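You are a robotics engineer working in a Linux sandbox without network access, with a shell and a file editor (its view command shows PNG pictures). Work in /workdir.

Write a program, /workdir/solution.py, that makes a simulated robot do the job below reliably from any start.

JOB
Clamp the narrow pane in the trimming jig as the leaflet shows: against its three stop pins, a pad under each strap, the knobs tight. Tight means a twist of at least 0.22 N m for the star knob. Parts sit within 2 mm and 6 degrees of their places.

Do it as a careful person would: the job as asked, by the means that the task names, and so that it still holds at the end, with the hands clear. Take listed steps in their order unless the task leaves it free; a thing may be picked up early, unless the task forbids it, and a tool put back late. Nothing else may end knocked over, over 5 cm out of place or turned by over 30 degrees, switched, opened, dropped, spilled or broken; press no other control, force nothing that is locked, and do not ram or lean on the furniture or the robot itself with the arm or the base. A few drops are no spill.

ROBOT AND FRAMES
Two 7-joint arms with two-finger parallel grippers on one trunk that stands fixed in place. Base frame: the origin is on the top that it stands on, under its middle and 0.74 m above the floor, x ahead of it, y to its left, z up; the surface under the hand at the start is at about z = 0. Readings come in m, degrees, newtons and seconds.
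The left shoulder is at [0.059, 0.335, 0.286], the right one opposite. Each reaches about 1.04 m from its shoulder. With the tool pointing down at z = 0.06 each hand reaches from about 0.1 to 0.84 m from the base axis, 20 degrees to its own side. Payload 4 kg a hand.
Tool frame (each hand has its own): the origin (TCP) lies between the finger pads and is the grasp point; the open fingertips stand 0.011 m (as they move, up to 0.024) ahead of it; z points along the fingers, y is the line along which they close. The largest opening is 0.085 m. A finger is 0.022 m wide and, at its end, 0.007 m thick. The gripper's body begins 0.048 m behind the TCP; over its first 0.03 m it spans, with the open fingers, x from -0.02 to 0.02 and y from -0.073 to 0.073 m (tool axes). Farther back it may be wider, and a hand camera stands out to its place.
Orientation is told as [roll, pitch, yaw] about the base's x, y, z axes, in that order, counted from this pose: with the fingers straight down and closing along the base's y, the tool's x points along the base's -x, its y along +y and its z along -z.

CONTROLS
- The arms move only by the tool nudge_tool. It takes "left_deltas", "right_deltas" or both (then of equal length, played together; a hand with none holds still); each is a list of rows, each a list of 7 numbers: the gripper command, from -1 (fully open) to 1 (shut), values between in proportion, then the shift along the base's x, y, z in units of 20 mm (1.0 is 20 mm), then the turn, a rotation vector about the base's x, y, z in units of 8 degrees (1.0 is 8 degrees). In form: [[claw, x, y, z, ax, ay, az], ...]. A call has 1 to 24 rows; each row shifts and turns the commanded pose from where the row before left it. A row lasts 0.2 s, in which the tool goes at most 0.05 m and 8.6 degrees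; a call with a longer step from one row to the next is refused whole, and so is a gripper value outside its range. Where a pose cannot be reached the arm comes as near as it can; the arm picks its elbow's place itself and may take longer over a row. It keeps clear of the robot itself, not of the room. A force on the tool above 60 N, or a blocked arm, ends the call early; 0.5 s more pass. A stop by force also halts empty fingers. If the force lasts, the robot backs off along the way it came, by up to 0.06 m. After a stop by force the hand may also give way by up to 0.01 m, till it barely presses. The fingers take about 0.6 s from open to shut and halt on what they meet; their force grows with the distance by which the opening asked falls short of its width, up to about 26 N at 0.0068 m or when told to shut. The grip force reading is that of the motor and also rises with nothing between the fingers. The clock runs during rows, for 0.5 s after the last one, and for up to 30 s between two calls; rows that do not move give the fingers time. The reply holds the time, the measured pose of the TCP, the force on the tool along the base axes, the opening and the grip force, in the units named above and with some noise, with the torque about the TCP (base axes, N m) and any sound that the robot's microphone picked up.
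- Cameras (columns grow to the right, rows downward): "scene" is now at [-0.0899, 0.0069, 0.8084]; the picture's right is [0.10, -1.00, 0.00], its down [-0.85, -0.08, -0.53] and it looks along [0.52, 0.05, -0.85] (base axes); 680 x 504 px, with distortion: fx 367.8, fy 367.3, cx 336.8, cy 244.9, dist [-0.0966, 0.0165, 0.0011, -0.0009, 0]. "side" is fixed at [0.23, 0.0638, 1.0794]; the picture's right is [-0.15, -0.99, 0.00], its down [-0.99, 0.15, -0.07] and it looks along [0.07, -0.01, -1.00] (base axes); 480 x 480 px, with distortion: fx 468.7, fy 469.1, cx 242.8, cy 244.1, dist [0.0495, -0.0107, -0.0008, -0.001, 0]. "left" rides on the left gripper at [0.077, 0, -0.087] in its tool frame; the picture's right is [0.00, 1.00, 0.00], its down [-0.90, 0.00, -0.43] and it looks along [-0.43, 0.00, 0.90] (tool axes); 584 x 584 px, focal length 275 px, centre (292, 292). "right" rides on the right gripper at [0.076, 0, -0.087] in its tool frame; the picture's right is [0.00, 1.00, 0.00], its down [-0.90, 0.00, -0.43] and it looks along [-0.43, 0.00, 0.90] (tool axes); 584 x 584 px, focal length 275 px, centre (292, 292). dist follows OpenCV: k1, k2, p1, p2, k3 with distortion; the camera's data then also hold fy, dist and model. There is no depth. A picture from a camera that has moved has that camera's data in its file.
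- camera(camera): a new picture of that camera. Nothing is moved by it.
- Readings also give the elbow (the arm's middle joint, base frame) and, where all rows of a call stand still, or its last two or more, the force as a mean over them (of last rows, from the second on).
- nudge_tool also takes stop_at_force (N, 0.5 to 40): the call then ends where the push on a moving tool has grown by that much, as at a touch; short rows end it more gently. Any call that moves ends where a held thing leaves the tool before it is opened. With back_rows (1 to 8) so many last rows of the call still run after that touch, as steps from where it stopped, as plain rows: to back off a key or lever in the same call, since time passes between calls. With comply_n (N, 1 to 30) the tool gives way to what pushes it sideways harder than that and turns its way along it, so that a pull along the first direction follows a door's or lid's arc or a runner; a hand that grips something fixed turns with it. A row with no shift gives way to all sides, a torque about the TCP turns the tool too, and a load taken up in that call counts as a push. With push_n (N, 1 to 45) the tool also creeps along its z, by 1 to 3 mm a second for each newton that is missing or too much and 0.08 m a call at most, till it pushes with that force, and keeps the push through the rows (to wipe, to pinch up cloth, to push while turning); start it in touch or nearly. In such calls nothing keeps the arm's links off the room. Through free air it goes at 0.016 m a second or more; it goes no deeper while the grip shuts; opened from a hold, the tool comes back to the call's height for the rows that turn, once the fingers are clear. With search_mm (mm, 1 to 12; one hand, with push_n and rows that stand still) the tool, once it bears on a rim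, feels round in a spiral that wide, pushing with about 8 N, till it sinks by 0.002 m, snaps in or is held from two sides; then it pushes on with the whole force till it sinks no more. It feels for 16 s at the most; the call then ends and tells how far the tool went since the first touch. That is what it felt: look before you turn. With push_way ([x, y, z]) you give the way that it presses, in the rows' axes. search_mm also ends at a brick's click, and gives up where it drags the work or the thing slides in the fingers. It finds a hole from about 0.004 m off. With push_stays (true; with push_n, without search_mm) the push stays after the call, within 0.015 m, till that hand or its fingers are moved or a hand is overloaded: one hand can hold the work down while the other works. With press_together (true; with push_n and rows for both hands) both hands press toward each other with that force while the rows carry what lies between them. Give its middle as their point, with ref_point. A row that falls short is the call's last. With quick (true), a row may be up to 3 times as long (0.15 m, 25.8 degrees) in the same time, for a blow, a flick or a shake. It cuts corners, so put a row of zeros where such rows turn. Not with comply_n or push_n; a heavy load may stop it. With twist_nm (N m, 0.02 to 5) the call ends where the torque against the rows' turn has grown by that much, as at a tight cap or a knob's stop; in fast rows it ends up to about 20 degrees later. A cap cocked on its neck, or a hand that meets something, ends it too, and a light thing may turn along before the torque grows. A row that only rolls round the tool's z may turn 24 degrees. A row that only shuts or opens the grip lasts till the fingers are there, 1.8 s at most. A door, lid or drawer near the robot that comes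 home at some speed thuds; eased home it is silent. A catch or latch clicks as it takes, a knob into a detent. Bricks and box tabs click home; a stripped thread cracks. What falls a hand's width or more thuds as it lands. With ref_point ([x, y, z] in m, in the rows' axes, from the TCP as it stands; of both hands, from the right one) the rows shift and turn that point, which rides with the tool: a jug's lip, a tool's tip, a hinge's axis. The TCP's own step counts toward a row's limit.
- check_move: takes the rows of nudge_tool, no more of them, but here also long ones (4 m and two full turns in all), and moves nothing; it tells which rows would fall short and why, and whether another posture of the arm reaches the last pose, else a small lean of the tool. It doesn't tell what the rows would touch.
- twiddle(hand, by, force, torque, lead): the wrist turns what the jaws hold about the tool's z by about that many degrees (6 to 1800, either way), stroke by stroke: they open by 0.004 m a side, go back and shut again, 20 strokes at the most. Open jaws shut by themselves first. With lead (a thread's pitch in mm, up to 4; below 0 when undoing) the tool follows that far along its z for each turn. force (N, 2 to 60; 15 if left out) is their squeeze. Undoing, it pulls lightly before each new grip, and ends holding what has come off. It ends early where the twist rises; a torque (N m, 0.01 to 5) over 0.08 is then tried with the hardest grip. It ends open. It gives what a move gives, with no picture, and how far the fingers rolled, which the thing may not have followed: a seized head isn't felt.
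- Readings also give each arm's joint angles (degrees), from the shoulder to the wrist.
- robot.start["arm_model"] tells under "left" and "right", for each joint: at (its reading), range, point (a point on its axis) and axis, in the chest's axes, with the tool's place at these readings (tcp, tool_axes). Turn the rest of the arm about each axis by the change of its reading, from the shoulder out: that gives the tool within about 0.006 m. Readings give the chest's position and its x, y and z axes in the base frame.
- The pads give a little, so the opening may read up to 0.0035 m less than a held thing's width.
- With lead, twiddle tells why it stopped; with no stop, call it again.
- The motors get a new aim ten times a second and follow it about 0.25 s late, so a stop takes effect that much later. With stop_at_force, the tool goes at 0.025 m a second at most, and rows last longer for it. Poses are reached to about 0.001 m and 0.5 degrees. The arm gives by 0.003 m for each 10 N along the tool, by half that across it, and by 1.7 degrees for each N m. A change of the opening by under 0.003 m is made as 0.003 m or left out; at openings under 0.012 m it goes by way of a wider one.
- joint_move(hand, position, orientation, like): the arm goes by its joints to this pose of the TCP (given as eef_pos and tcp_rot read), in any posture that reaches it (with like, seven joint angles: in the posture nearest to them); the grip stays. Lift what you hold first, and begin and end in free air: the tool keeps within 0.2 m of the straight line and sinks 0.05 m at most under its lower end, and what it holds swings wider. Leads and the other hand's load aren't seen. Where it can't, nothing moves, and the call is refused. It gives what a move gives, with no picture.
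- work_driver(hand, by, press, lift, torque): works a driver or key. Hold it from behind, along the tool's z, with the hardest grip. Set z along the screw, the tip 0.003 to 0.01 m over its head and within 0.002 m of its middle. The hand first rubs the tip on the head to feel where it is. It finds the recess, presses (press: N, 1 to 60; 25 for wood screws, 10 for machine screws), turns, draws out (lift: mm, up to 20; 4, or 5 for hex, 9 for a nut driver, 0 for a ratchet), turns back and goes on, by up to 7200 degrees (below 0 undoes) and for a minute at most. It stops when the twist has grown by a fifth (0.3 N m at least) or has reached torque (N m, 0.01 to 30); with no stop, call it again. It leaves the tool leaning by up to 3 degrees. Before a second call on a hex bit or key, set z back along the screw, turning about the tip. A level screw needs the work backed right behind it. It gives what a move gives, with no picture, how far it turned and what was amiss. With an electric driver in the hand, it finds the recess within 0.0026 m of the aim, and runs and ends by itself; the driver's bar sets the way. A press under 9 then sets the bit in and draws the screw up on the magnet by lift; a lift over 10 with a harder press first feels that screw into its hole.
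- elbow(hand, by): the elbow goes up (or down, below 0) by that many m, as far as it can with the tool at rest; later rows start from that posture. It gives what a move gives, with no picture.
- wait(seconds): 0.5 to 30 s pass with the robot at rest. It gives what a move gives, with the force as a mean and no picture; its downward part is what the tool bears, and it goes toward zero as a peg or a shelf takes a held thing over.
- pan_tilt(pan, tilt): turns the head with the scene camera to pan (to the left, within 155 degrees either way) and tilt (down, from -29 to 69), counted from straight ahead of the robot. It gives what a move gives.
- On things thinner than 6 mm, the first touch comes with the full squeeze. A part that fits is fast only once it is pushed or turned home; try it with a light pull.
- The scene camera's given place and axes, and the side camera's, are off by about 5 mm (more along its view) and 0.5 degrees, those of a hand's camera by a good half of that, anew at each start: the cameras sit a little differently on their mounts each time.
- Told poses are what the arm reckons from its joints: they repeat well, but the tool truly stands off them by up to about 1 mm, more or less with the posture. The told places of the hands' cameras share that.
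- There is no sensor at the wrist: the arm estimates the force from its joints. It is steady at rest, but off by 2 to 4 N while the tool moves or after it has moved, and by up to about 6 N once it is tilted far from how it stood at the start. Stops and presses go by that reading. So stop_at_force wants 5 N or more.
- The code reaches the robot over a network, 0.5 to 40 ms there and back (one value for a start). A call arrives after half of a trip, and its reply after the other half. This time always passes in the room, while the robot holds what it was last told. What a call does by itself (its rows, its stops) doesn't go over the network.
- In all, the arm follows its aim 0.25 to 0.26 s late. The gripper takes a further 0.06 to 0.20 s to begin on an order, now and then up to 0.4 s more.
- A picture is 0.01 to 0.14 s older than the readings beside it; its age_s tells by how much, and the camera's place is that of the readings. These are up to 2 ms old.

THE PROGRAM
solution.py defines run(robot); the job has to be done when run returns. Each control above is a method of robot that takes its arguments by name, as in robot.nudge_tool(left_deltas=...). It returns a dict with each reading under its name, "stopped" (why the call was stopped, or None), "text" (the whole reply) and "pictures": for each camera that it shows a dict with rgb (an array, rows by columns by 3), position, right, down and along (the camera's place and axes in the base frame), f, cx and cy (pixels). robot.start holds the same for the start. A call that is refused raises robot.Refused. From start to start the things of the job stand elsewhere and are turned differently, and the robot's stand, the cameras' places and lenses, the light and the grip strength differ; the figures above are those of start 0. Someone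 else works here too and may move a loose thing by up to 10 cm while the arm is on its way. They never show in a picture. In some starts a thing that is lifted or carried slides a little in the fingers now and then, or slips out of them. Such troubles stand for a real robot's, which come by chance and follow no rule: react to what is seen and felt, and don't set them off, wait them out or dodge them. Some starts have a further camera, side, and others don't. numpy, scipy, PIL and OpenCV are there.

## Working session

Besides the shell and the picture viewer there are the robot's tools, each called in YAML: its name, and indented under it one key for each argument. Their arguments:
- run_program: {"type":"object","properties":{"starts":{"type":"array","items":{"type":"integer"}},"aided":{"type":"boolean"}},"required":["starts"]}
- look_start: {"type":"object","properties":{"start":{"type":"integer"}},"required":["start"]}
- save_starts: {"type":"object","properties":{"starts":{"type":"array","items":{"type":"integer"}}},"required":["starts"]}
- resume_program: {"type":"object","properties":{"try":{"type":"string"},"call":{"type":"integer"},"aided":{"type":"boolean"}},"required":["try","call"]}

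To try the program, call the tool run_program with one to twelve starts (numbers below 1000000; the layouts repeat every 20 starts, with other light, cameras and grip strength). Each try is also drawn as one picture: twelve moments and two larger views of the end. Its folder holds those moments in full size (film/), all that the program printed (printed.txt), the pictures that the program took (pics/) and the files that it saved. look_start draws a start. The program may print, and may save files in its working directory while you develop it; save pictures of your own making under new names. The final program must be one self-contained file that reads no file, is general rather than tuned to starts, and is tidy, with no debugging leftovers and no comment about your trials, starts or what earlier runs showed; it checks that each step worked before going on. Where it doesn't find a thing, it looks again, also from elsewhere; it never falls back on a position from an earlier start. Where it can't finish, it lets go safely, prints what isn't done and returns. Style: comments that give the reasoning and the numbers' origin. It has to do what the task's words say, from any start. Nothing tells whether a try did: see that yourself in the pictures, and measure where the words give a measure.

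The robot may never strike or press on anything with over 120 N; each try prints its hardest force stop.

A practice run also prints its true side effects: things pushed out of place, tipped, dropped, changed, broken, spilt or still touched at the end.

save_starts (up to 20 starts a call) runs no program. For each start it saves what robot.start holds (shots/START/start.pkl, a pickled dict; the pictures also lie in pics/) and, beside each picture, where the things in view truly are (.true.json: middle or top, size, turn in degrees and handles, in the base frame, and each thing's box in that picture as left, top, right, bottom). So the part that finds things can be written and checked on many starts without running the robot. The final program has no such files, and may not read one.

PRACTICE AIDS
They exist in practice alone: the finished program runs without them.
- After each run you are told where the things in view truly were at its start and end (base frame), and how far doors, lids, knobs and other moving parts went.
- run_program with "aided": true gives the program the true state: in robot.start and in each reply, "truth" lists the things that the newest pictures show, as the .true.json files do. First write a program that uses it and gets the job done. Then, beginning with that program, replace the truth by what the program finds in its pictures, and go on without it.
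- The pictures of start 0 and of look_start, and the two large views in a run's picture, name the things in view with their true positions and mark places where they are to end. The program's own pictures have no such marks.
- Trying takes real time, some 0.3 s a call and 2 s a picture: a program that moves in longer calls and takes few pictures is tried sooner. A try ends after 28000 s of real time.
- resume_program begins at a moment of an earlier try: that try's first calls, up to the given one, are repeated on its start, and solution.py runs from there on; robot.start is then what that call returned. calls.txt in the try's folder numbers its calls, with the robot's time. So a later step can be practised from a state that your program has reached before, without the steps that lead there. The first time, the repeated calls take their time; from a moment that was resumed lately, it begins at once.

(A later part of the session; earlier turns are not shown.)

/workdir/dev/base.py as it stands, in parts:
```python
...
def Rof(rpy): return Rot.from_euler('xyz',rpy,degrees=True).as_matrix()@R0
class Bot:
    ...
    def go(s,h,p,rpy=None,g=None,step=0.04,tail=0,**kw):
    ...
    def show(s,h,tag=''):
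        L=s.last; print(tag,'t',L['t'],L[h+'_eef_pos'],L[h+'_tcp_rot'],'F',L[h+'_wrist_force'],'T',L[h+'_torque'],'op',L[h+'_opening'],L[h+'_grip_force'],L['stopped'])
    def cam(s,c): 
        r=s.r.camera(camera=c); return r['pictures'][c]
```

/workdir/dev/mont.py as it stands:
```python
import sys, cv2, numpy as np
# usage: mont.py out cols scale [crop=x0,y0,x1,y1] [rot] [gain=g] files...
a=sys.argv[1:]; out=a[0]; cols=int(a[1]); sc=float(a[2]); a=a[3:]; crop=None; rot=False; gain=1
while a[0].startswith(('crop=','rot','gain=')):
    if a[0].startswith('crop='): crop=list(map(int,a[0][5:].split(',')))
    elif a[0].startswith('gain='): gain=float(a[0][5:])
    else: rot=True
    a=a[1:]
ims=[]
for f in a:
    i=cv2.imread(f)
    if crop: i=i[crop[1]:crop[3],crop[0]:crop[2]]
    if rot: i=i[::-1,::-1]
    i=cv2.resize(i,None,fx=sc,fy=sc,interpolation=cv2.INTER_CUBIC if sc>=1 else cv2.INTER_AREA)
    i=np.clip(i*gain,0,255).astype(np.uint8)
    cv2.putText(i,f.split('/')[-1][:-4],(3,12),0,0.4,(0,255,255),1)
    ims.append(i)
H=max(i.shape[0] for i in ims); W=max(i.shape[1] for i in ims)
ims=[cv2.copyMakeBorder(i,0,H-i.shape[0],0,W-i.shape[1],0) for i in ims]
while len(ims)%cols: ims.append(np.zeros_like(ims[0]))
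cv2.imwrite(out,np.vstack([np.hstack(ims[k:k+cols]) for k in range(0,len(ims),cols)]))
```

View /workdir/pics/m1.png

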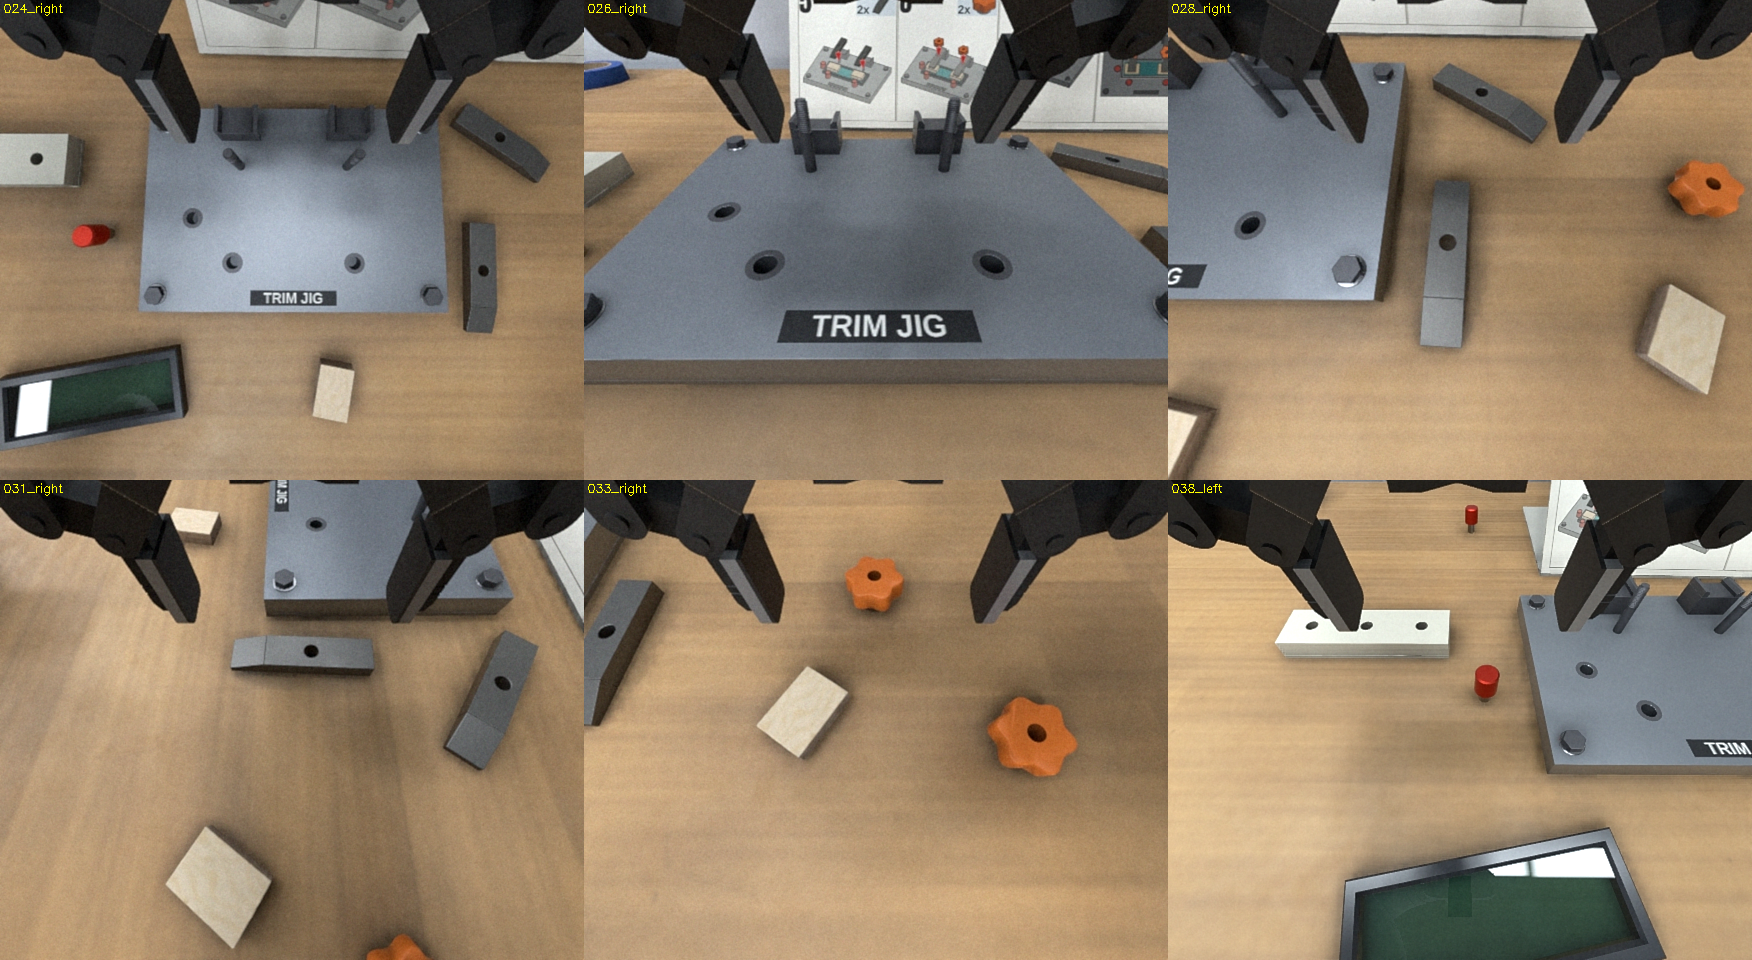

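View /workdir/pics/m2.png

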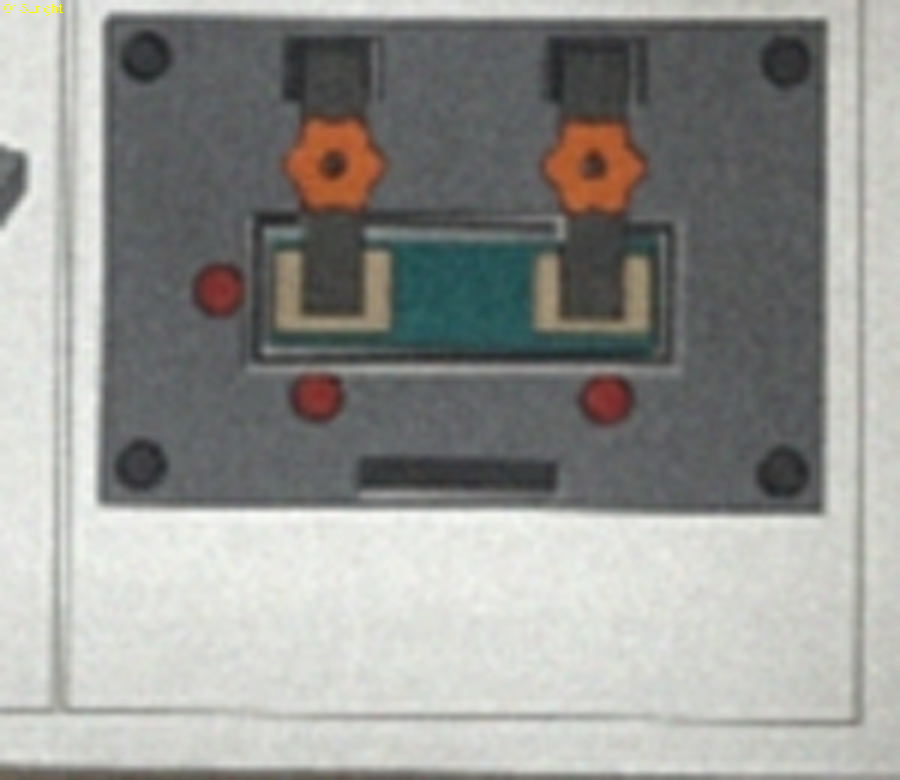

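```bash
cd /workdir; grep "pad\|knob" all.txt | awk -F'[()]' '{print $3}' | tr '\n' ';' | sed 's/ //g' | fold -w 4000; echo; grep "pad\|knob" all.txt | grep -v " 0 \[0.0"; python3 - <<'E'
import pickle,numpy as np
exec(open('/workdir/dev/base.py').read())
np.set_printoptions(precision=4,suppress=True,linewidth=200)
for s in (0,1,2,3,4,5,6,7):
    st=pickle.load(open(f'/workdir/shots/{s}/start.pkl','rb'))
    for h in ('left','right'):
        P=st['pictures'][h]; R=Rof(st[h+'_tcp_rot']); p=np.array(st[h+'_eef_pos'])
        print(s,h,R.T@(P['position']-p),R.T@P['along'],R.T@P['right'],{k:v for k,v in P.items() if k not in('rgb','position','right','down','along')},P['rgb'].shape, st[h+'_joint angles'])
E
cat dev/base.py > solution.py; cat >> solution.py <<'E'
LOG=[]
def run(robot):
    b=Bot(robot)
    def shot(h,tag):
        P=b.cam(h); LOG.append(dict(tag=tag,hand=h,pic={k:v for k,v in P.items() if k!='rgb'},png=cv2.imencode('.png',P['rgb'][:,:,::-1])[1],read={k:v for k,v in b.last.items() if k!='pictures'}))
    b.go('left',[0.35,0.45,0.3],[0,0,0])
    h='right'
    b.go(h,[0.37,0.1,0.25],[0,0,0]); b.show(h)
    # does the commanded pose persist; how does the pose settle
    for k in range(3):
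        b.last=robot.nudge_tool(right_deltas=[[-1,0,0,0,0,0,0]]*2); b.show(h,'still')
    for d in (0.0002,0.0002,0.0002,0.0005,0.001,-0.0002,-0.0005,-0.001):
        b.last=robot.nudge_tool(right_deltas=[[-1,d/0.02,0,0,0,0,0]]); b.show(h,'dx %g'%d)
    print(robot.check_move(right_deltas=[[-1,0,0,-5,0,0,0],[-1,0,0,0,0,0,-20],[-1,0,20,0,0,0,0]])['text'])
    print(robot.check_move(right_deltas=[[-1,0,0,-5,0,0,0]]))
    for yaw in (0,45,90,135,180,225,270):
        b.go(h,[0.37,0.1,0.16],[0,0,yaw],tail=2); b.show(h); print(b.last['right_joint angles'],b.last['right_elbow']); shot(h,'jig')
    for yaw in (270,180,90,0):
        b.go(h,[0.37,0.1,0.11],[0,15,yaw],tail=2); b.show(h); shot(h,'jig')
    for y in (0.055,0.145):
        b.go(h,[0.42,y,0.105],[0,0,0],tail=2); b.show(h); shot(h,'stud')
        b.go(h,[0.33,y,0.06],[0,0,0],tail=2); b.show(h); shot(h,'hole')
    b.go(h,[0.37,0.1,0.13],[0,0,0])
    b.go(h,[0.42,0.03,0.13],[0,0,90]);
    b.go(h,[0.42,0.03,0.11],[0,-35,90],tail=2); b.show(h); shot(h,'jigside')
    b.go(h,[0.305,-0.061,0.13],[0,0,90]);
    b.go(h,[0.305,-0.04,0.06],[0,-40,90],tail=2); b.show(h); shot(h,'strap')
    b.go(h,[0.305,-0.061,0.045],[0,0,90],tail=2); b.show(h); shot(h,'strap')
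    b.go(h,[0.305,-0.061,0.045],[0,0,0],tail=2); b.show(h); shot(h,'strap')
    b.go(h,[0.345,-0.218,0.07],[0,0,0])
    b.go(h,[0.39,-0.218,0.05],[0,0,0],tail=2); b.show(h); shot(h,'knob')
    b.go(h,[0.345,-0.218,0.05],[0,-45,0],tail=2); b.show(h); shot(h,'knob')
    b.go(h,[0.40,-0.35,0.12],[0,0,0],tail=2)
    for g in (-1,-0.5,0,0.2,0.4,0.6,0.8,1):
        b.go(h,[0.40,-0.35,0.12],g=g,tail=4); b.show(h,g); shot(h,'grip')
    b.go(h,[0.40,-0.35,0.2],[0,0,0],g=-1)
    h='left'
    b.go(h,[0.341,0.265,0.15],[0,0,0]); b.go(h,[0.341,0.265,0.06],[0,0,0],tail=2); b.show(h); shot(h,'pin')
    b.go(h,[0.467,0.415,0.08],[0,0,0]); b.go(h,[0.467,0.415,0.06],[0,-45,0],tail=2); b.show(h); shot(h,'pin')
    b.go(h,[0.3,0.3,0.15],[0,0,0]); b.go(h,[0.24,0.265,0.06],[0,0,0],tail=2); b.show(h); shot(h,'pane'); print(b.last['text'][:200])
    b.go(h,[0.208,0.266,0.08],[0,0,100],tail=2); b.show(h); shot(h,'pane')
    b.go(h,[0.208,0.266,0.05],[0,0,190],tail=2); b.show(h); shot(h,'pane')
    b.go(h,[0.3,0.1,0.2],[0,0,90],tail=2); b.show(h)
    b.go('right',[0.3,-0.15,0.22],[0,-60,90],tail=2); b.show('right'); shot('right','hand')
    b.go(h,[0.3,0.1,0.2],[0,0,0],tail=2); shot('right','hand')
    b.go(h,[0.3,0.1,0.2],g=0.4,tail=4); shot('right','hand')
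    pickle.dump(LOG,open('log.pkl','wb'))
E
```

```text
0.214,0.067,0.006;0.265,-0.182,0.006;0.25,-0.293,0.011;0.345,-0.218,0.011;0.132,-0.185,0.006;0.141,0.051,0.006;0.17,-0.313,0.011;0.306,-0.369,0.011;0.179,-0.129,0.006;0.21,-0.229,0.006;0.3,-0.457,0.011;0.443,-0.353,0.011;0.203,-0.042,0.006;0.209,-0.186,0.006;0.179,-0.321,0.011;0.452,-0.336,0.011;0.217,-0.059,0.006;0.31,-0.285,0.006;0.216,-0.216,0.011;0.381,-0.28,0.011;0.218,-0.347,0.006;0.364,-0.476,0.006;0.199,-0.577,0.011;0.421,-0.552,0.011;0.195,-0.03,0.006;0.287,-0.072,0.006;0.112,-0.238,0.011;0.256,-0.268,0.011;0.144,-0.029,0.006;0.288,-0.234,0.006;0.186,-0.392,0.011;0.459,-0.44,0.011;0.138,-0.29,0.006;0.16,-0.422,0.006;0.261,-0.633,0.011;0.358,-0.558,0.011;0.308,-0.193,0.006;0.361,-0.33,0.006;0.196,-0.303,0.011;0.37,-0.257,0.011;0.11,-0.224,0.006;0.167,-0.045,0.006;0.316,-0.381,0.011;0.446,-0.329,0.011;0.296,-0.186,0.006;0.371,-0.22,0.006;0.256,-0.393,0.011;0.451,-0.414,0.011;0.21,-0.308,0.006;0.221,-0.111,0.006;0.233,-0.377,0.011;0.409,-0.342,0.011;0.186,-0.375,0.006;0.327,-0.49,0.006;0.171,-0.528,0.011;0.466,-0.55,0.011;0.141,-0.142,0.006;0.235,-0.15,0.006;0.208,-0.331,0.011;0.35,-0.331,0.011;0.214,-0.214,0.006;0.426,-0.422,0.006;0.212,-0.348,0.011;0.474,-0.499,0.011;0.069,-0.107,0.006;0.233,-0.115,0.006;0.335,-0.247,0.011;0.401,-0.412,0.011;0.187,-0.192,0.006;0.26,-0.357,0.006;0.189,-0.322,0.011;0.268,-0.457,0.011;0.178,0.028,0.006;0.198,-0.127,0.006;0.105,-0.218,0.011;0.283,-0.321,0.011;0.187,-0.365,0.006;0.264,-0.417,0.006;0.166,-0.529,0.011;0.314,-0.631,0.011;
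0 left [ 0.0773 -0.0001 -0.0864] [-0.4299  0.0007  0.903 ] [-0.0003  1.     -0.001 ] {'f': 275.0, 'cx': 292.0, 'cy': 292.0, 'age_s': 0.082} (584, 584, 3) [-14.7, 12.7, -40.6, 97.9, 8.7, 72.5, 152.3]
0 right [ 0.0768  0.0001 -0.0867] [-0.4307  0.0008  0.9026] [-0.0004  1.     -0.001 ] {'f': 275.0, 'cx': 292.0, 'cy': 292.0, 'age_s': 0.084} (584, 584, 3) [10.5, 24.1, -30.2, 84.6, 12.3, 74.6, 138.2]
1 left [ 0.077  -0.0004 -0.0867] [-0.4304 -0.0005  0.9026] [0.0004 1.     0.0007] {'f': 275.0, 'cx': 292.0, 'cy': 292.0, 'age_s': 0.036} (584, 584, 3) [-4.2, 17.3, -35.5, 95.1, 10.5, 71.0, 146.5]
1 right [ 0.0771 -0.     -0.0867] [-0.4303 -0.0001  0.9028] [0.0005 1.     0.0005] {'f': 275.0, 'cx': 292.0, 'cy': 292.0, 'age_s': 0.031} (584, 584, 3) [-25.5, 32.7, -64.5, 84.5, 29.6, 81.2, 140.1]
2 left [ 0.076  -0.0005 -0.0868] [-0.4306 -0.0003  0.9026] [-0.0014  1.     -0.0004] {'f': 275.0, 'cx': 292.0, 'cy': 292.0, 'age_s': 0.04} (584, 584, 3) [-0.6, 18.3, -36.3, 84.7, 10.8, 80.6, 143.9]
2 right [ 0.0763 -0.0006 -0.0868] [-0.4317  0.0006  0.902 ] [-0.0001  1.     -0.0006] {'f': 275.0, 'cx': 292.0, 'cy': 292.0, 'age_s': 0.024} (584, 584, 3) [-41.4, 31.1, -79.6, 83.7, 30.5, 90.1, 143.6]
3 left [ 0.0762 -0.0007 -0.0867] [-0.4289 -0.0005  0.9034] [0.     1.     0.0006] {'f': 275.0, 'cx': 292.0, 'cy': 292.0, 'age_s': 0.04} (584, 584, 3) [11.6, 8.4, -27.8, 86.3, 3.9, 86.2, 140.6]
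3 right [ 0.0763 -0.0008 -0.0865] [-0.4287  0.0009  0.9034] [ 0.0003  1.     -0.0008] {'f': 275.0, 'cx': 292.0, 'cy': 292.0, 'age_s': 0.048} (584, 584, 3) [-24.1, 31.5, -63.6, 80.8, 28.1, 84.6, 141.4]
4 left [ 0.0762 -0.0005 -0.0866] [-0.4318 -0.0003  0.9019] [-0.0001  1.      0.0003] {'f': 275.0, 'cx': 292.0, 'cy': 292.0, 'age_s': 0.035} (584, 584, 3) [-5.6, 16.3, -38.1, 89.1, 10.2, 78.1, 146.6]
4 right [ 0.0765 -0.0006 -0.0869] [-0.431   0.0001  0.9024] [-0.0006  1.     -0.0004] {'f': 275.0, 'cx': 292.0, 'cy': 292.0, 'age_s': 0.028} (584, 584, 3) [-5.3, 19.1, -42.6, 85.3, 12.9, 80.7, 142.2]
5 left [ 0.0754 -0.0006 -0.0867] [-0.4305  0.0008  0.9025] [ 0.0012  1.     -0.0002] {'f': 275.0, 'cx': 292.0, 'cy': 292.0, 'age_s': 0.031} (584, 584, 3) [48.3, 31.6, 14.5, 54.1, -7.6, 95.0, 143.4]
5 right [ 0.0758 -0.0006 -0.0868] [-0.4311  0.0005  0.9023] [-0.0001  1.     -0.0005] {'f': 275.0, 'cx': 292.0, 'cy': 292.0, 'age_s': 0.036} (584, 584, 3) [-27.0, 0.0, 4.0, 94.2, 0.0, 85.8, -149.0]
6 left [ 0.0768  0.0004 -0.0869] [-0.4289  0.0003  0.9033] [-0.0006  1.     -0.0007] {'f': 275.0, 'cx': 292.0, 'cy': 292.0, 'age_s': 0.115} (584, 584, 3) [27.8, 25.2, 54.1, 77.7, -20.2, 87.1, -155.3]
6 right [ 0.0763  0.0003 -0.0867] [-0.4298  0.0006  0.9029] [ 0.0001  1.     -0.0004] {'f': 275.0, 'cx': 292.0, 'cy': 292.0, 'age_s': 0.106} (584, 584, 3) [25.4, 10.9, -15.3, 86.4, 2.9, 83.0, 139.1]
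7 left [ 0.0757  0.0002 -0.0867] [-0.4302 -0.0005  0.9028] [0.0007 1.     0.001 ] {'f': 275.0, 'cx': 292.0, 'cy': 292.0, 'age_s': 0.04} (584, 584, 3) [9.2, 20.2, -28.6, 80.0, 9.6, 82.3, 142.5]
7 right [ 0.0757  0.0002 -0.0866] [-0.4306 -0.0011  0.9025] [0.0009 1.     0.0017] {'f': 275.0, 'cx': 292.0, 'cy': 292.0, 'age_s': 0.035} (584, 584, 3) [-27.8, 30.4, -64.8, 83.3, 27.6, 83.4, 143.0]
```

run_program:
  starts: [0]

```text
start 0: the program ran to its end; ended at 101 s after 100 calls; force stops 0; side effects: none; picture: runs/003_start0/film.png
truly, at the start (base frame, m): stop pin middle [0.623, 0.27, 0.017], turned -155.0 degrees; stop pin middle [0.467, 0.415, 0.017], turned 75.0 degrees; stop pin middle [0.341, 0.265, 0.017], turned 166.0 degrees; narrow framed pane middle [0.208, 0.266, 0.005], turned -80.0 degrees; plywood pad middle [0.214, 0.067, 0.006], turned 170.0 degrees; short clamp strap middle [0.424, -0.09, 0.006], turned -36.0 degrees; plywood pad middle [0.265, -0.182, 0.006], turned 146.0 degrees; short clamp strap middle [0.305, -0.061, 0.006], turned -93.0 degrees; star knob middle [0.25, -0.293, 0.011], turned 73.0 degrees; star knob middle [0.345, -0.218, 0.011], turned -38.0 degrees; leaflet middle [0.602, -0.023, 0.133], turned -91.0 degrees; pin block middle [0.405, 0.37, 0.01], turned -90.0 degrees
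truly, at the end (base frame, m): stop pin middle [0.623, 0.27, 0.017], turned -155.0 degrees; stop pin middle [0.467, 0.415, 0.017], turned 75.0 degrees; stop pin middle [0.341, 0.265, 0.017], turned 166.0 degrees; narrow framed pane middle [0.208, 0.266, 0.005], turned -80.0 degrees; plywood pad middle [0.214, 0.067, 0.006], turned 170.0 degrees; short clamp strap middle [0.424, -0.09, 0.006], turned -36.0 degrees; plywood pad middle [0.265, -0.182, 0.006], turned 146.0 degrees; short clamp strap middle [0.305, -0.061, 0.006], turned -93.0 degrees; star knob middle [0.25, -0.293, 0.011], turned 73.0 degrees; star knob middle [0.345, -0.218, 0.011], turned -38.0 degrees; leaflet middle [0.602, -0.023, 0.133], turned -91.0 degrees; pin block middle [0.405, 0.37, 0.01], turned -90.0 degrees
1] F [0.4, 0.0, -0.6] T [0.15, -0.03, 0.2] op 0.0851 0.0 None
 t 46.3 [0.3045, -0.04, 0.0601] [0.5, -39.8, 89.9] F [-0.9, -0.1, 0.4] T [-0.02, -0.15, -0.11] op 0.0851 0.0 None
 t 48.3 [0.3053, -0.0611, 0.0449] [0.0, 0.1, 90.0] F [0.3, 0.9, -0.3] T [-0.14, -0.12, -0.09] op 0.0851 0.1 None
 t 51.6 [0.3056, -0.0602, 0.0448] [-0.1, -0.1, 0.1] F [-0.1, 1.3, 0.1] T [-0.23, -0.04, 0.23] op 0.0851 0.1 None
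 t 54.5 [0.3896, -0.218, 0.0493] [-0.2, 0.0, 0.1] F [-0.5, 0.3, 0.2] T [0.0, -0.05, 0.07] op 0.0851 0.0 None
 t 56.2 [0.3701, -0.216, 0.05] [0.0, -21.0, -0.3] F [0.1, 0.7, 1.3] T [-0.03, 0.04, -0.19] op 0.0851 0.1 None
-1 t 59.7 [0.4008, -0.3502, 0.1198] [0.0, -0.3, 0.3] F [0.5, 0.5, -0.2] T [0.01, -0.07, 0.13] op 0.0851 0.1 None
-0.5 t 61.9 [0.3997, -0.3496, 0.1199] [0.0, -0.3, 0.3] F [0.5, 0.9, 0.6] T [-0.07, 0.0, 0.1] op 0.064 0.0 None
0 t 63.9 [0.3997, -0.3502, 0.1198] [0.0, -0.3, 0.3] F [0.7, 2.0, -0.6] T [-0.3, 0.05, 0.09] op 0.042 0.1 None
0.2 t 65.6 [0.4007, -0.3501, 0.1197] [0.0, -0.3, 0.2] F [0.3, 1.3, -0.9] T [-0.11, 0.08, 0.08] op 0.0341 0.0 None
0.4 t 67.4 [0.3998, -0.3502, 0.1208] [0.0, -0.3, 0.2] F [-0.9, 0.7, -0.1] T [-0.04, -0.07, 0.05] op 0.0253 0.1 None
0.6 t 69.2 [0.3996, -0.3497, 0.1196] [0.0, -0.3, 0.2] F [-0.4, 0.6, 0.6] T [0.02, -0.15, -0.08] op 0.0172 0.1 None
0.8 t 70.9 [0.4003, -0.3498, 0.1207] [0.0, -0.3, 0.2] F [0.0, 0.4, -0.5] T [0.07, -0.04, -0.14] op 0.0084 0.1 None
1 t 72.7 [0.3997, -0.3498, 0.1193] [0.0, -0.3, 0.2] F [0.2, 0.1, 0.1] T [0.13, -0.11, -0.2] op 0.0 19.0 None
 t 77.1 [0.3413, 0.2654, 0.0599] [-0.5, 0.1, -0.1] F [0.9, 0.7, -0.9] T [-0.05, -0.06, 0.0] op 0.0851 0.1 None
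 t 81.9 [0.468, 0.4147, 0.0631] [0.0, -37.5, 0.3] F [1.3, 2.5, -0.2] T [-0.17, 0.13, -0.14] op 0.0851 0.1 None
 t 85.5 [0.2578, 0.2755, 0.0851] [0.0, 0.4, 0.1] F [1.3, 1.4, 1.1] T [-0.17, 0.19, 0.04] op 0.0851 0.0 None
t: 85.5
left_eef_pos: [0.2578, 0.2755, 0.0851]
left_tcp_rot: [0.0, 0.4, 0.1]
left_wrist_force: [1.3, 1.4, 1.1]
left_torque: [-0.17, 0.19, 0.04]
left_opening: 0.0851
left_grip_force: 0.0
left_joint ang
 t 86.5 [0.256, 0.274, 0.0852] [0.1, 0.7, 8.2] F [1.5, 1.4, 0.4] T [-0.17, 0.25, -0.08] op 0.0851 0.0 None
 t 88.2 [0.2539, 0.2726, 0.0841] [0.1, 1.0, -3.6] F [-0.1, 0.5, -0.3] T [-0.11, -0.08, -0.05] op 0.0851 0.1 None
 t 91.5 [0.3002, 0.0999, 0.2008] [0.0, 0.1, 89.8] F [-0.8, 1.9, -1.2] T [-0.09, -0.09, -0.02] op 0.0851 0.1 None
 t 95.2 [0.3011, -0.1499, 0.2202] [0.1, -60.1, 89.9] F [0.0, -0.5, 0.2] T [0.4, -0.26, 0.04] op 0.0851 0.0 None
```

```bash
cd /workdir; head -c 3600 runs/003_start0/printed.txt; cat > dev/ld.py <<'E'
import pickle, cv2, numpy as np, sys
def load(run):
    L=pickle.load(open(f'/workdir/runs/{run}/log.pkl','rb'))
    for l in L: l['pic']['rgb']=cv2.imdecode(l['png'],1)[:,:,::-1].copy()
    return L
E
ls runs/003_start0/pics/*.png | xargs -n1 basename | tr '\n' ' '
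```

```text
 t 5.1 [0.371, 0.0998, 0.2513] [0.0, -0.1, 0.0] F [0.0, 1.0, 0.3] T [-0.23, 0.08, -0.03] op 0.0851 0.1 None
still t 6.8 [0.3696, 0.101, 0.2501] [0.0, -0.1, 0.0] F [0.4, 0.6, -0.3] T [-0.08, 0.1, 0.0] op 0.0851 0.0 None
still t 7.7 [0.3698, 0.1009, 0.2502] [0.0, -0.1, 0.0] F [0.5, 0.6, -0.2] T [-0.1, 0.11, -0.03] op 0.0851 0.0 None
still t 8.6 [0.3698, 0.1009, 0.2502] [0.0, -0.1, 0.0] F [0.5, 0.5, -0.2] T [-0.07, 0.11, 0.0] op 0.0851 0.1 None
dx 0.0002 t 9.3 [0.3698, 0.1009, 0.2502] [0.0, -0.1, 0.0] F [0.5, 0.5, -0.2] T [-0.09, 0.09, 0.0] op 0.0851 0.0 None
dx 0.0002 t 10.0 [0.3698, 0.1009, 0.2502] [0.0, -0.1, 0.0] F [0.5, 0.5, -0.1] T [-0.09, 0.11, -0.01] op 0.0851 0.1 None
dx 0.0002 t 10.7 [0.3707, 0.1009, 0.2502] [0.0, -0.1, 0.0] F [0.5, 0.2, -0.4] T [-0.08, 0.11, 0.03] op 0.0851 0.0 None
dx 0.0005 t 11.4 [0.3706, 0.1009, 0.2501] [0.0, -0.1, 0.0] F [0.6, 0.0, -0.4] T [-0.05, 0.12, 0.02] op 0.0851 0.1 None
dx 0.001 t 12.1 [0.3719, 0.0999, 0.2499] [0.0, -0.1, 0.0] F [0.2, 0.3, -0.4] T [-0.1, 0.09, 0.09] op 0.0851 0.0 None
dx -0.0002 t 12.8 [0.3718, 0.1, 0.2499] [0.0, -0.1, 0.0] F [0.2, 0.2, -0.2] T [-0.08, 0.1, 0.07] op 0.0851 0.0 None
dx -0.0005 t 13.6 [0.3718, 0.1, 0.2499] [0.0, -0.1, 0.0] F [0.2, 0.3, -0.3] T [-0.1, 0.11, 0.09] op 0.0851 0.1 None
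dx -0.001 t 14.3 [0.3703, 0.1002, 0.2496] [0.0, -0.1, 0.0] F [-0.1, 0.6, -1.0] T [-0.08, 0.14, 0.0] op 0.0851 0.1 None
right hand would fall short: row 3 (row 3: joint 4 at its end (1 is at the shoulder); short by 0.185 m and 0.0 degrees; no clear posture reaches the last pose from here)
{'stopped': None, 'text': 'every row is in reach', 'every row is in reach': '', 'pictures': {}}
 t 15.8 [0.3702, 0.1003, 0.1605] [0.0, -0.1, 0.0] F [-0.3, 0.3, 0.0] T [-0.06, -0.1, -0.16] op 0.0851 0.0 None
[37.8, 40.8, -29.0, 80.7, 20.7, 63.9, 109.9] [0.279, -0.1679, 0.607]
 t 18.0 [0.3703, 0.1006, 0.16] [-0.1, 0.2, 44.8] F [0.4, 1.6, -0.9] T [-0.33, 0.01, 0.04] op 0.0851 0.0 None
[32.8, 43.7, -39.3, 80.1, 28.4, 66.5, 149.1] [0.305, -0.1799, 0.5929]
 t 20.2 [0.3695, 0.0997, 0.1604] [0.1, 0.1, 90.1] F [0.0, 1.0, 0.6] T [-0.07, -0.09, 0.06] op 0.0851 0.2 None
[20.9, 59.6, -75.4, 80.0, 57.2, 82.8, 175.4] [0.4, -0.2111, 0.504]
 t 21.8 [0.3696, 0.0994, 0.1593] [0.0, -0.1, 101.5] F [-0.1, 1.3, 0.3] T [-0.25, -0.19, 0.07] op 0.0851 0.0 None
[24.4, 85.4, -115.6, 80.4, 89.5, 115.8, 175.5] [0.4479, -0.1699, 0.3248]
 t 22.5 [0.3697, 0.0994, 0.1596] [0.0, -0.1, 101.5] F [-0.2, 1.3, 0.3] T [-0.25, -0.23, 0.08] op 0.0851 0.1 None
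[24.4, 85.3, -115.5, 80.4, 89.5, 115.8, 175.4] [0.447, -0.17, 0.3261]
 t 23.3 [0.3696, 0.0994, 0.1595] [0.0, -0.1, 101.5] F [-0.2, 1.4, 0.3] T [-0.26, -0.19, 0.09] op 0.0851 0.1 None
[24.4, 85.3, -115.5, 80.4, 89.5, 115.8, 175.4] [0.447, -0.17, 0.3261]
 t 24.0 [0.3696, 0.0994, 0.1595] [0.0, -0.1, 101.5] F [-0.2, 1.3, 0.3] T [-0.25, -0.19, 0.09] op 0.0851 0.0 None
[24.4, 85.3, -115.5, 80.4, 89.5, 115.8, 175.4] [0.447, -0.17, 0.3261]
 t 24.8 [0.3696, 0.0994, 0.1595] [0.0, -0.1, 101.5] F [-0.1, 1.4, 0.2] T [-0.24, -0.19, 0.09] op 0.0851 0.1 None
 t 25.6 [0.3696, 0.0994, 0.1595] [0.0, -0.1, 101.5] F [-0.1, 1.5, 0.2] T [-0.28, -0.18, 0.07] op 0.0851 0.1 None
 t 27.1 [0.3699, 0.1002, 0.1103] [-0.1, 15.1, 89.6] F [1.7, 2.4, 1.0] T [-0.27, 0.25, -0.04] op 0.0851 0.0 None
 t 30.5 [0.3702, 0.0998, 0.1102] [-0.2, 15.1, 0.3] F [-0.7, 2.2, -0.6] T [-0.18, -0.09, 0.03] op 0.0851 0.1 None
 t 31.8 [0.4197, 0.0553, 0.1048] [0.4, -0.2, -0.2] F [0.0, 1.0, 0.9] T [-0.02, -0.08, 0.13] op 0.0851 0.0 None
 t 33.4 [0.3298, 0.0551, 0.0599] [0.0, 0.1, 0.1] F [0.4, 1.4, 1.0] T [-0.13, 0.16, 0.23] op 0.0851 0.1 None
 t 3000_left.png 000_right.png 000_scene.png 000_side.png 020_right.png 022_right.png 024_right.png 027_right.png 029_right.png 031_right.png 033_right.png 035_right.png 037_right.png 040_right.png 042_right.png 044_right.png 047_right.png 049_right.png 051_right.png 056_right.png 060_right.png 062_right.png 065_right.png 068_right.png 070_right.png 074_right.png 076_right.png 079_right.png 081_right.png 083_right.png 086_right.png 088_right.png 090_right.png 095_left.png 099_left.png 102_left.png 104_left.png 108_left.png 112_right.png 114_right.png 117_right.png 
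```

```bash
cd /workdir; P=runs/003_start0/pics; python3 dev/mont.py pics/m1.png 3 1.0 crop=0,0,584,480 rot gain=1.4 $P/0{51,56,60,70}_right.png $P/099_left.png $P/102_left.png;  python3 dev/mont.py pics/m2.png 3 1.0 rot gain=1.4 $P/{112,114,117,079,086,090}_right.png
```

```text
(no output)
```

View /workdir/pics/m1.png

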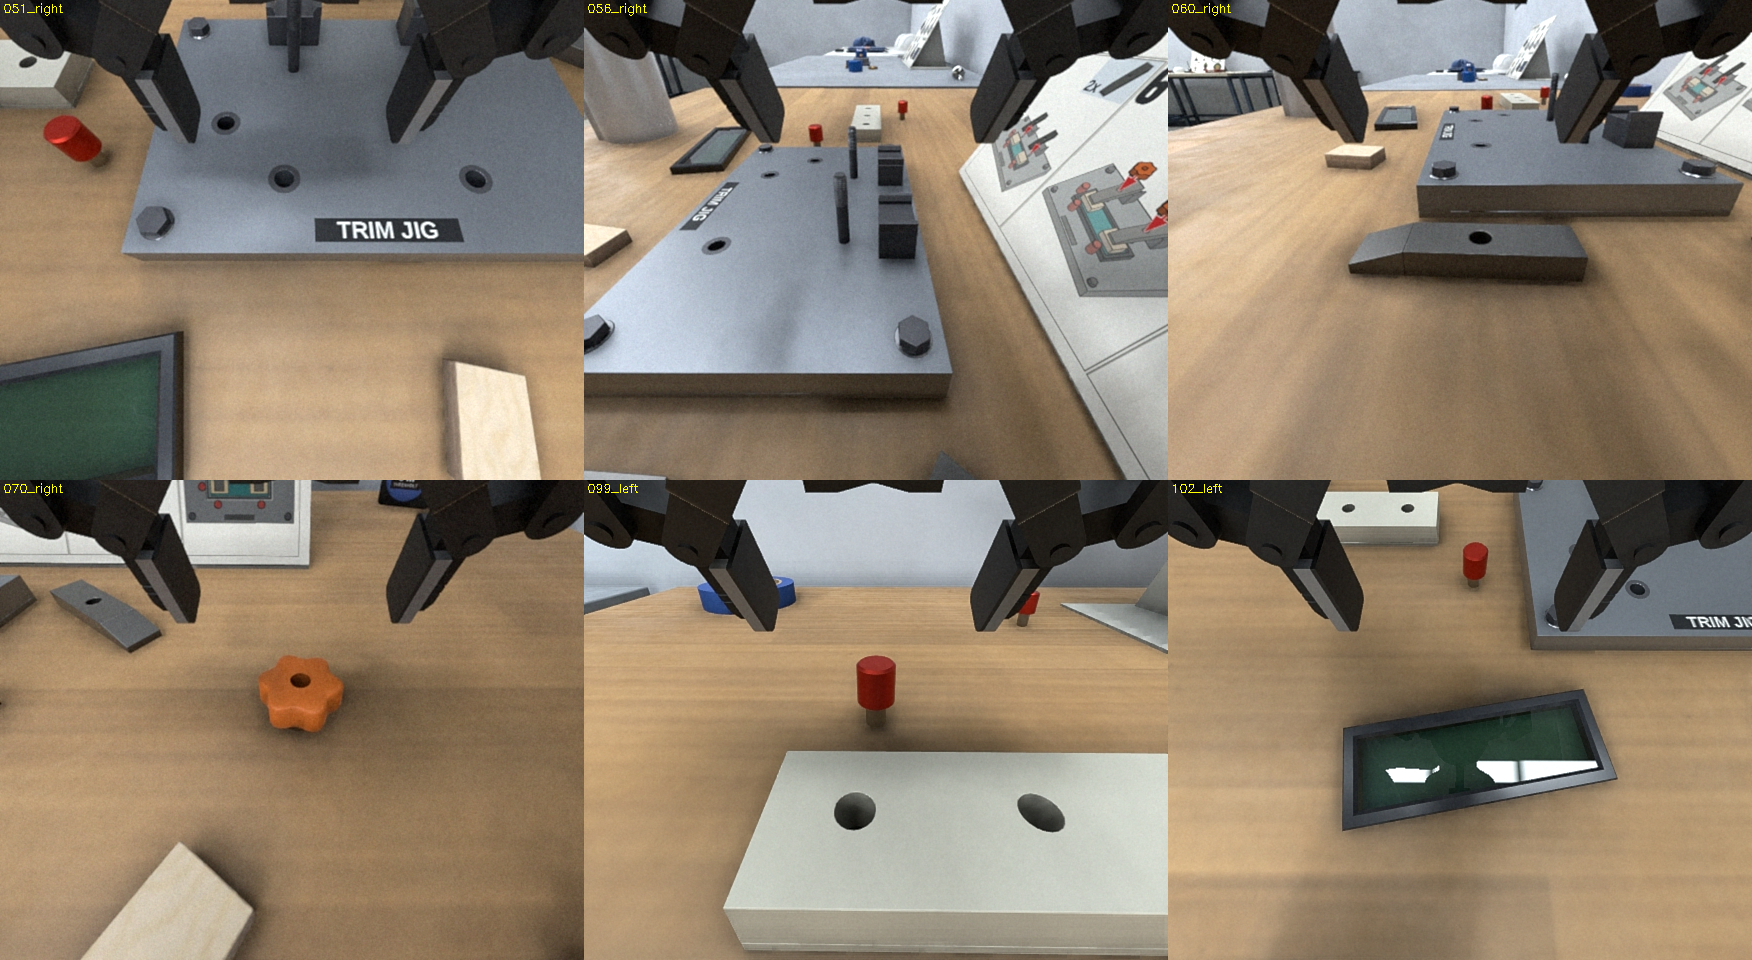

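View /workdir/pics/m2.png

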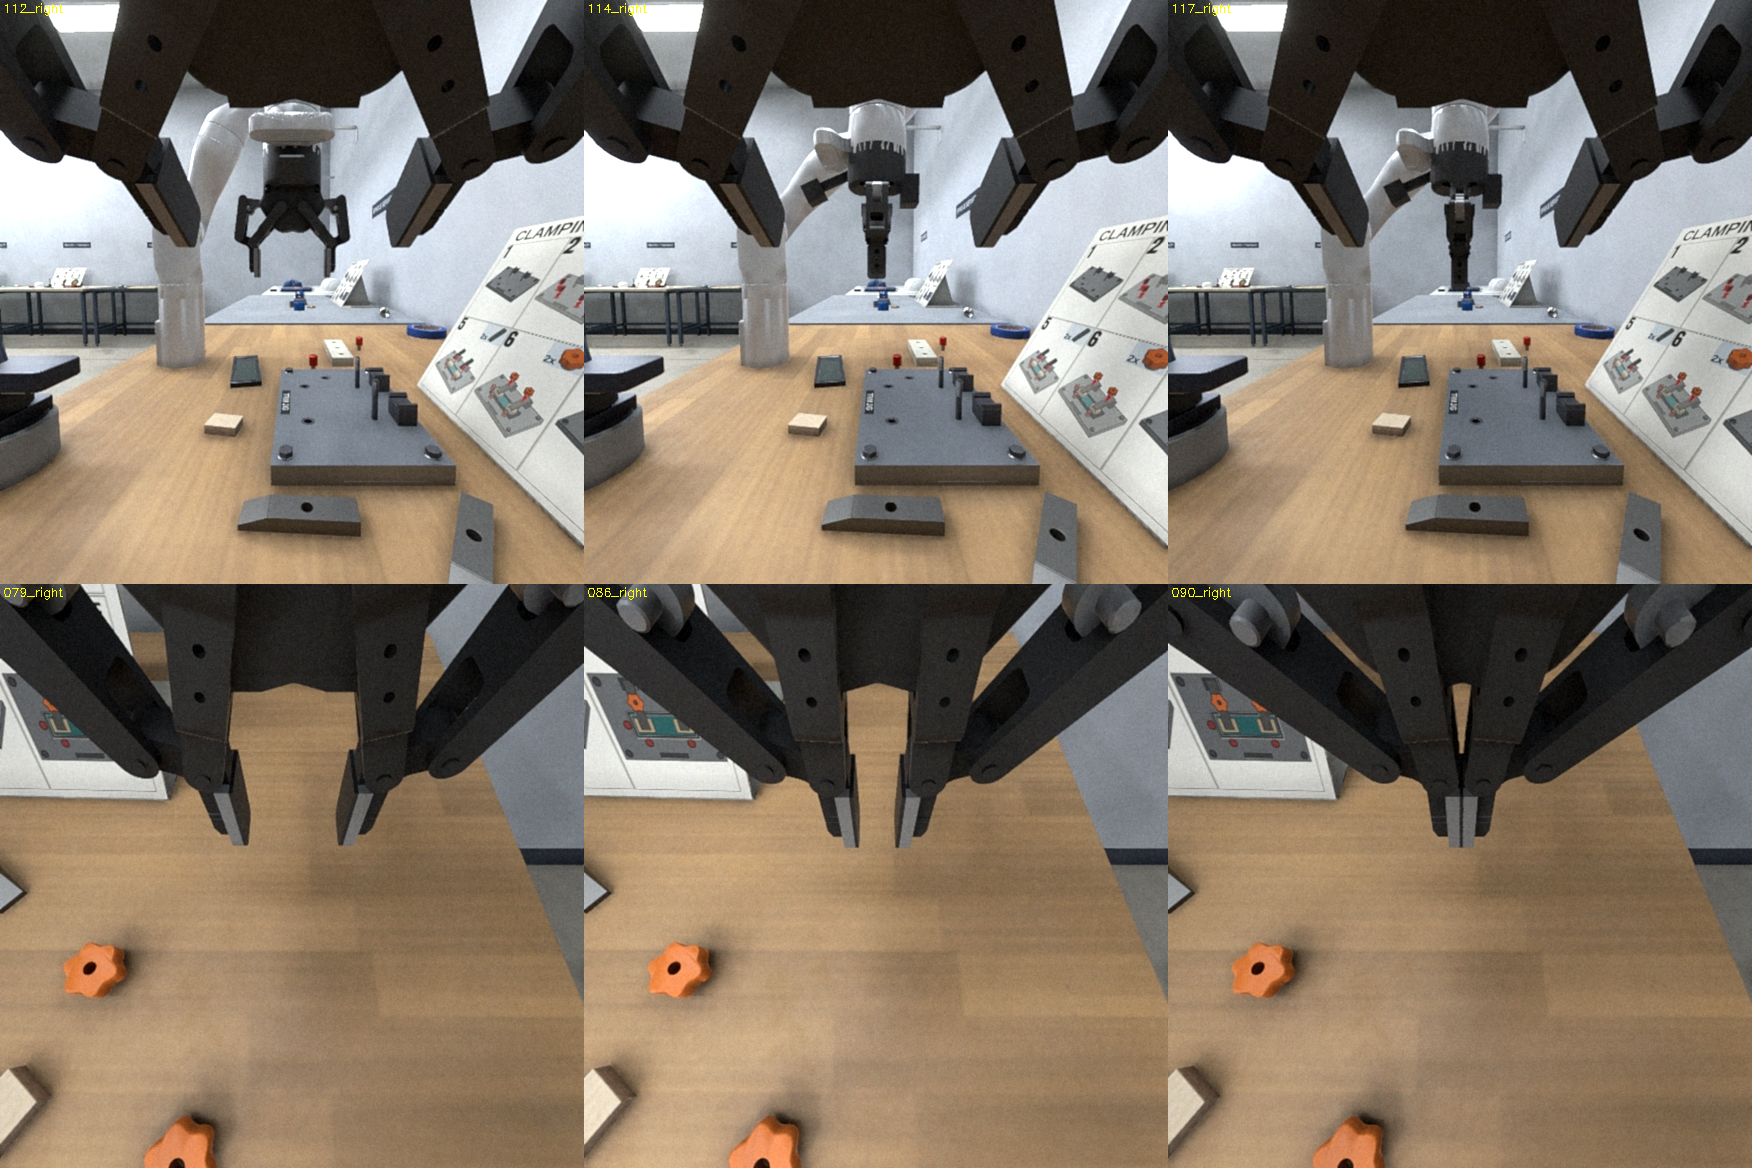

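```bash
cd /workdir; cat > dev/g1.py <<'E'
exec(open('/workdir/dev/ld.py').read())
np.set_printoptions(precision=4,suppress=True,linewidth=200)
L=load('003_start0')
def cam(P): return np.array(P['position']),np.array([P['right'],P['down'],P['along']]).T
def ray(P,u,v):
    c,R=cam(P); d=R@np.array([(u-P['cx'])/P['f'],(v-P['cy'])/P['f'],1]); return c,d/np.linalg.norm(d)
def tri(obs):
    A=0;b=0
    for P,u,v in obs:
        c,d=ray(P,u,v); M=np.eye(3)-np.outer(d,d); A=A+M; b=b+M@c
    return np.linalg.solve(A,b)
def ortho(P,z,x0,x1,y0,y1,res):
    xs=np.arange(x1,x0,-res); ys=np.arange(y1,y0,-res); X,Y=np.meshgrid(xs,ys,indexing='ij')
    c,R=cam(P); Q=(np.stack([X,Y,X*0+z],-1)-c)@R
    u=P['cx']+P['f']*Q[...,0]/Q[...,2]-.5; v=P['cy']+P['f']*Q[...,1]/Q[...,2]-.5
    im=cv2.remap(P['rgb'],u.astype('f4'),v.astype('f4'),cv2.INTER_CUBIC)
    im=np.clip(im*1.4,0,255).astype('u1')
    for x in np.arange(np.ceil(x0*50)/50,x1,0.02):
        r=int(round((x1-x)/res)); im[r,::3]=(255,255,0); cv2.putText(im,'%d'%round(x*1000),(0,r),0,0.4,(255,255,0))
    for y in np.arange(np.ceil(y0*50)/50,y1,0.02):
        r=int(round((y1-y)/res)); im[::3,min(r,im.shape[1]-1)]=(255,255,0); cv2.putText(im,'%d'%round(y*1000),(r,10),0,0.4,(255,255,0))
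    return im
if __name__=='__main__':
    for i,l in enumerate(L): print(i,l['tag'],l['read'][l['hand']+'_eef_pos'],l['read'][l['hand']+'_tcp_rot'],end='; ')
    cv2.imwrite('/workdir/pics/m1.png',np.hstack([ortho(L[i]['pic'],0.02,0.27,0.47,-0.04,0.24,0.0003333) for i in (10,9)])[:,:,::-1])
E
python3 dev/g1.py
```

```text
0 jig [0.3702, 0.1003, 0.1605] [0.0, -0.1, 0.0]; 1 jig [0.3703, 0.1006, 0.16] [-0.1, 0.2, 44.8]; 2 jig [0.3695, 0.0997, 0.1604] [0.1, 0.1, 90.1]; 3 jig [0.3696, 0.0994, 0.1593] [0.0, -0.1, 101.5]; 4 jig [0.3697, 0.0994, 0.1596] [0.0, -0.1, 101.5]; 5 jig [0.3696, 0.0994, 0.1595] [0.0, -0.1, 101.5]; 6 jig [0.3696, 0.0994, 0.1595] [0.0, -0.1, 101.5]; 7 jig [0.3696, 0.0994, 0.1595] [0.0, -0.1, 101.5]; 8 jig [0.3696, 0.0994, 0.1595] [0.0, -0.1, 101.5]; 9 jig [0.3699, 0.1002, 0.1103] [-0.1, 15.1, 89.6]; 10 jig [0.3702, 0.0998, 0.1102] [-0.2, 15.1, 0.3]; 11 stud [0.4197, 0.0553, 0.1048] [0.4, -0.2, -0.2]; 12 hole [0.3298, 0.0551, 0.0599] [0.0, 0.1, 0.1]; 13 stud [0.4195, 0.1446, 0.1055] [-0.1, 0.2, 0.0]; 14 hole [0.331, 0.145, 0.0594] [-0.1, -0.1, 0.0]; 15 jigside [0.4206, 0.0299, 0.1097] [-0.3, -35.0, 90.1]; 16 strap [0.3045, -0.04, 0.0601] [0.5, -39.8, 89.9]; 17 strap [0.3053, -0.0611, 0.0449] [0.0, 0.1, 90.0]; 18 strap [0.3056, -0.0602, 0.0448] [-0.1, -0.1, 0.1]; 19 knob [0.3896, -0.218, 0.0493] [-0.2, 0.0, 0.1]; 20 knob [0.3701, -0.216, 0.05] [0.0, -21.0, -0.3]; 21 grip [0.4008, -0.3502, 0.1198] [0.0, -0.3, 0.3]; 22 grip [0.3997, -0.3496, 0.1199] [0.0, -0.3, 0.3]; 23 grip [0.3997, -0.3502, 0.1198] [0.0, -0.3, 0.3]; 24 grip [0.4007, -0.3501, 0.1197] [0.0, -0.3, 0.2]; 25 grip [0.3998, -0.3502, 0.1208] [0.0, -0.3, 0.2]; 26 grip [0.3996, -0.3497, 0.1196] [0.0, -0.3, 0.2]; 27 grip [0.4003, -0.3498, 0.1207] [0.0, -0.3, 0.2]; 28 grip [0.3997, -0.3498, 0.1193] [0.0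, -0.3, 0.2]; 29 pin [0.3413, 0.2654, 0.0599] [-0.5, 0.1, -0.1]; 30 pin [0.468, 0.4147, 0.0631] [0.0, -37.5, 0.3]; 31 pane [0.2578, 0.2755, 0.0851] [0.0, 0.4, 0.1]; 32 pane [0.256, 0.274, 0.0852] [0.1, 0.7, 8.2]; 33 pane [0.2539, 0.2726, 0.0841] [0.1, 1.0, -3.6]; 34 hand [0.3011, -0.1499, 0.2202] [0.1, -60.1, 89.9]; 35 hand [0.3012, -0.15, 0.2201] [0.1, -60.1, 89.9]; 36 hand [0.3012, -0.1501, 0.2201] [0.1, -60.1, 89.9]; 
```

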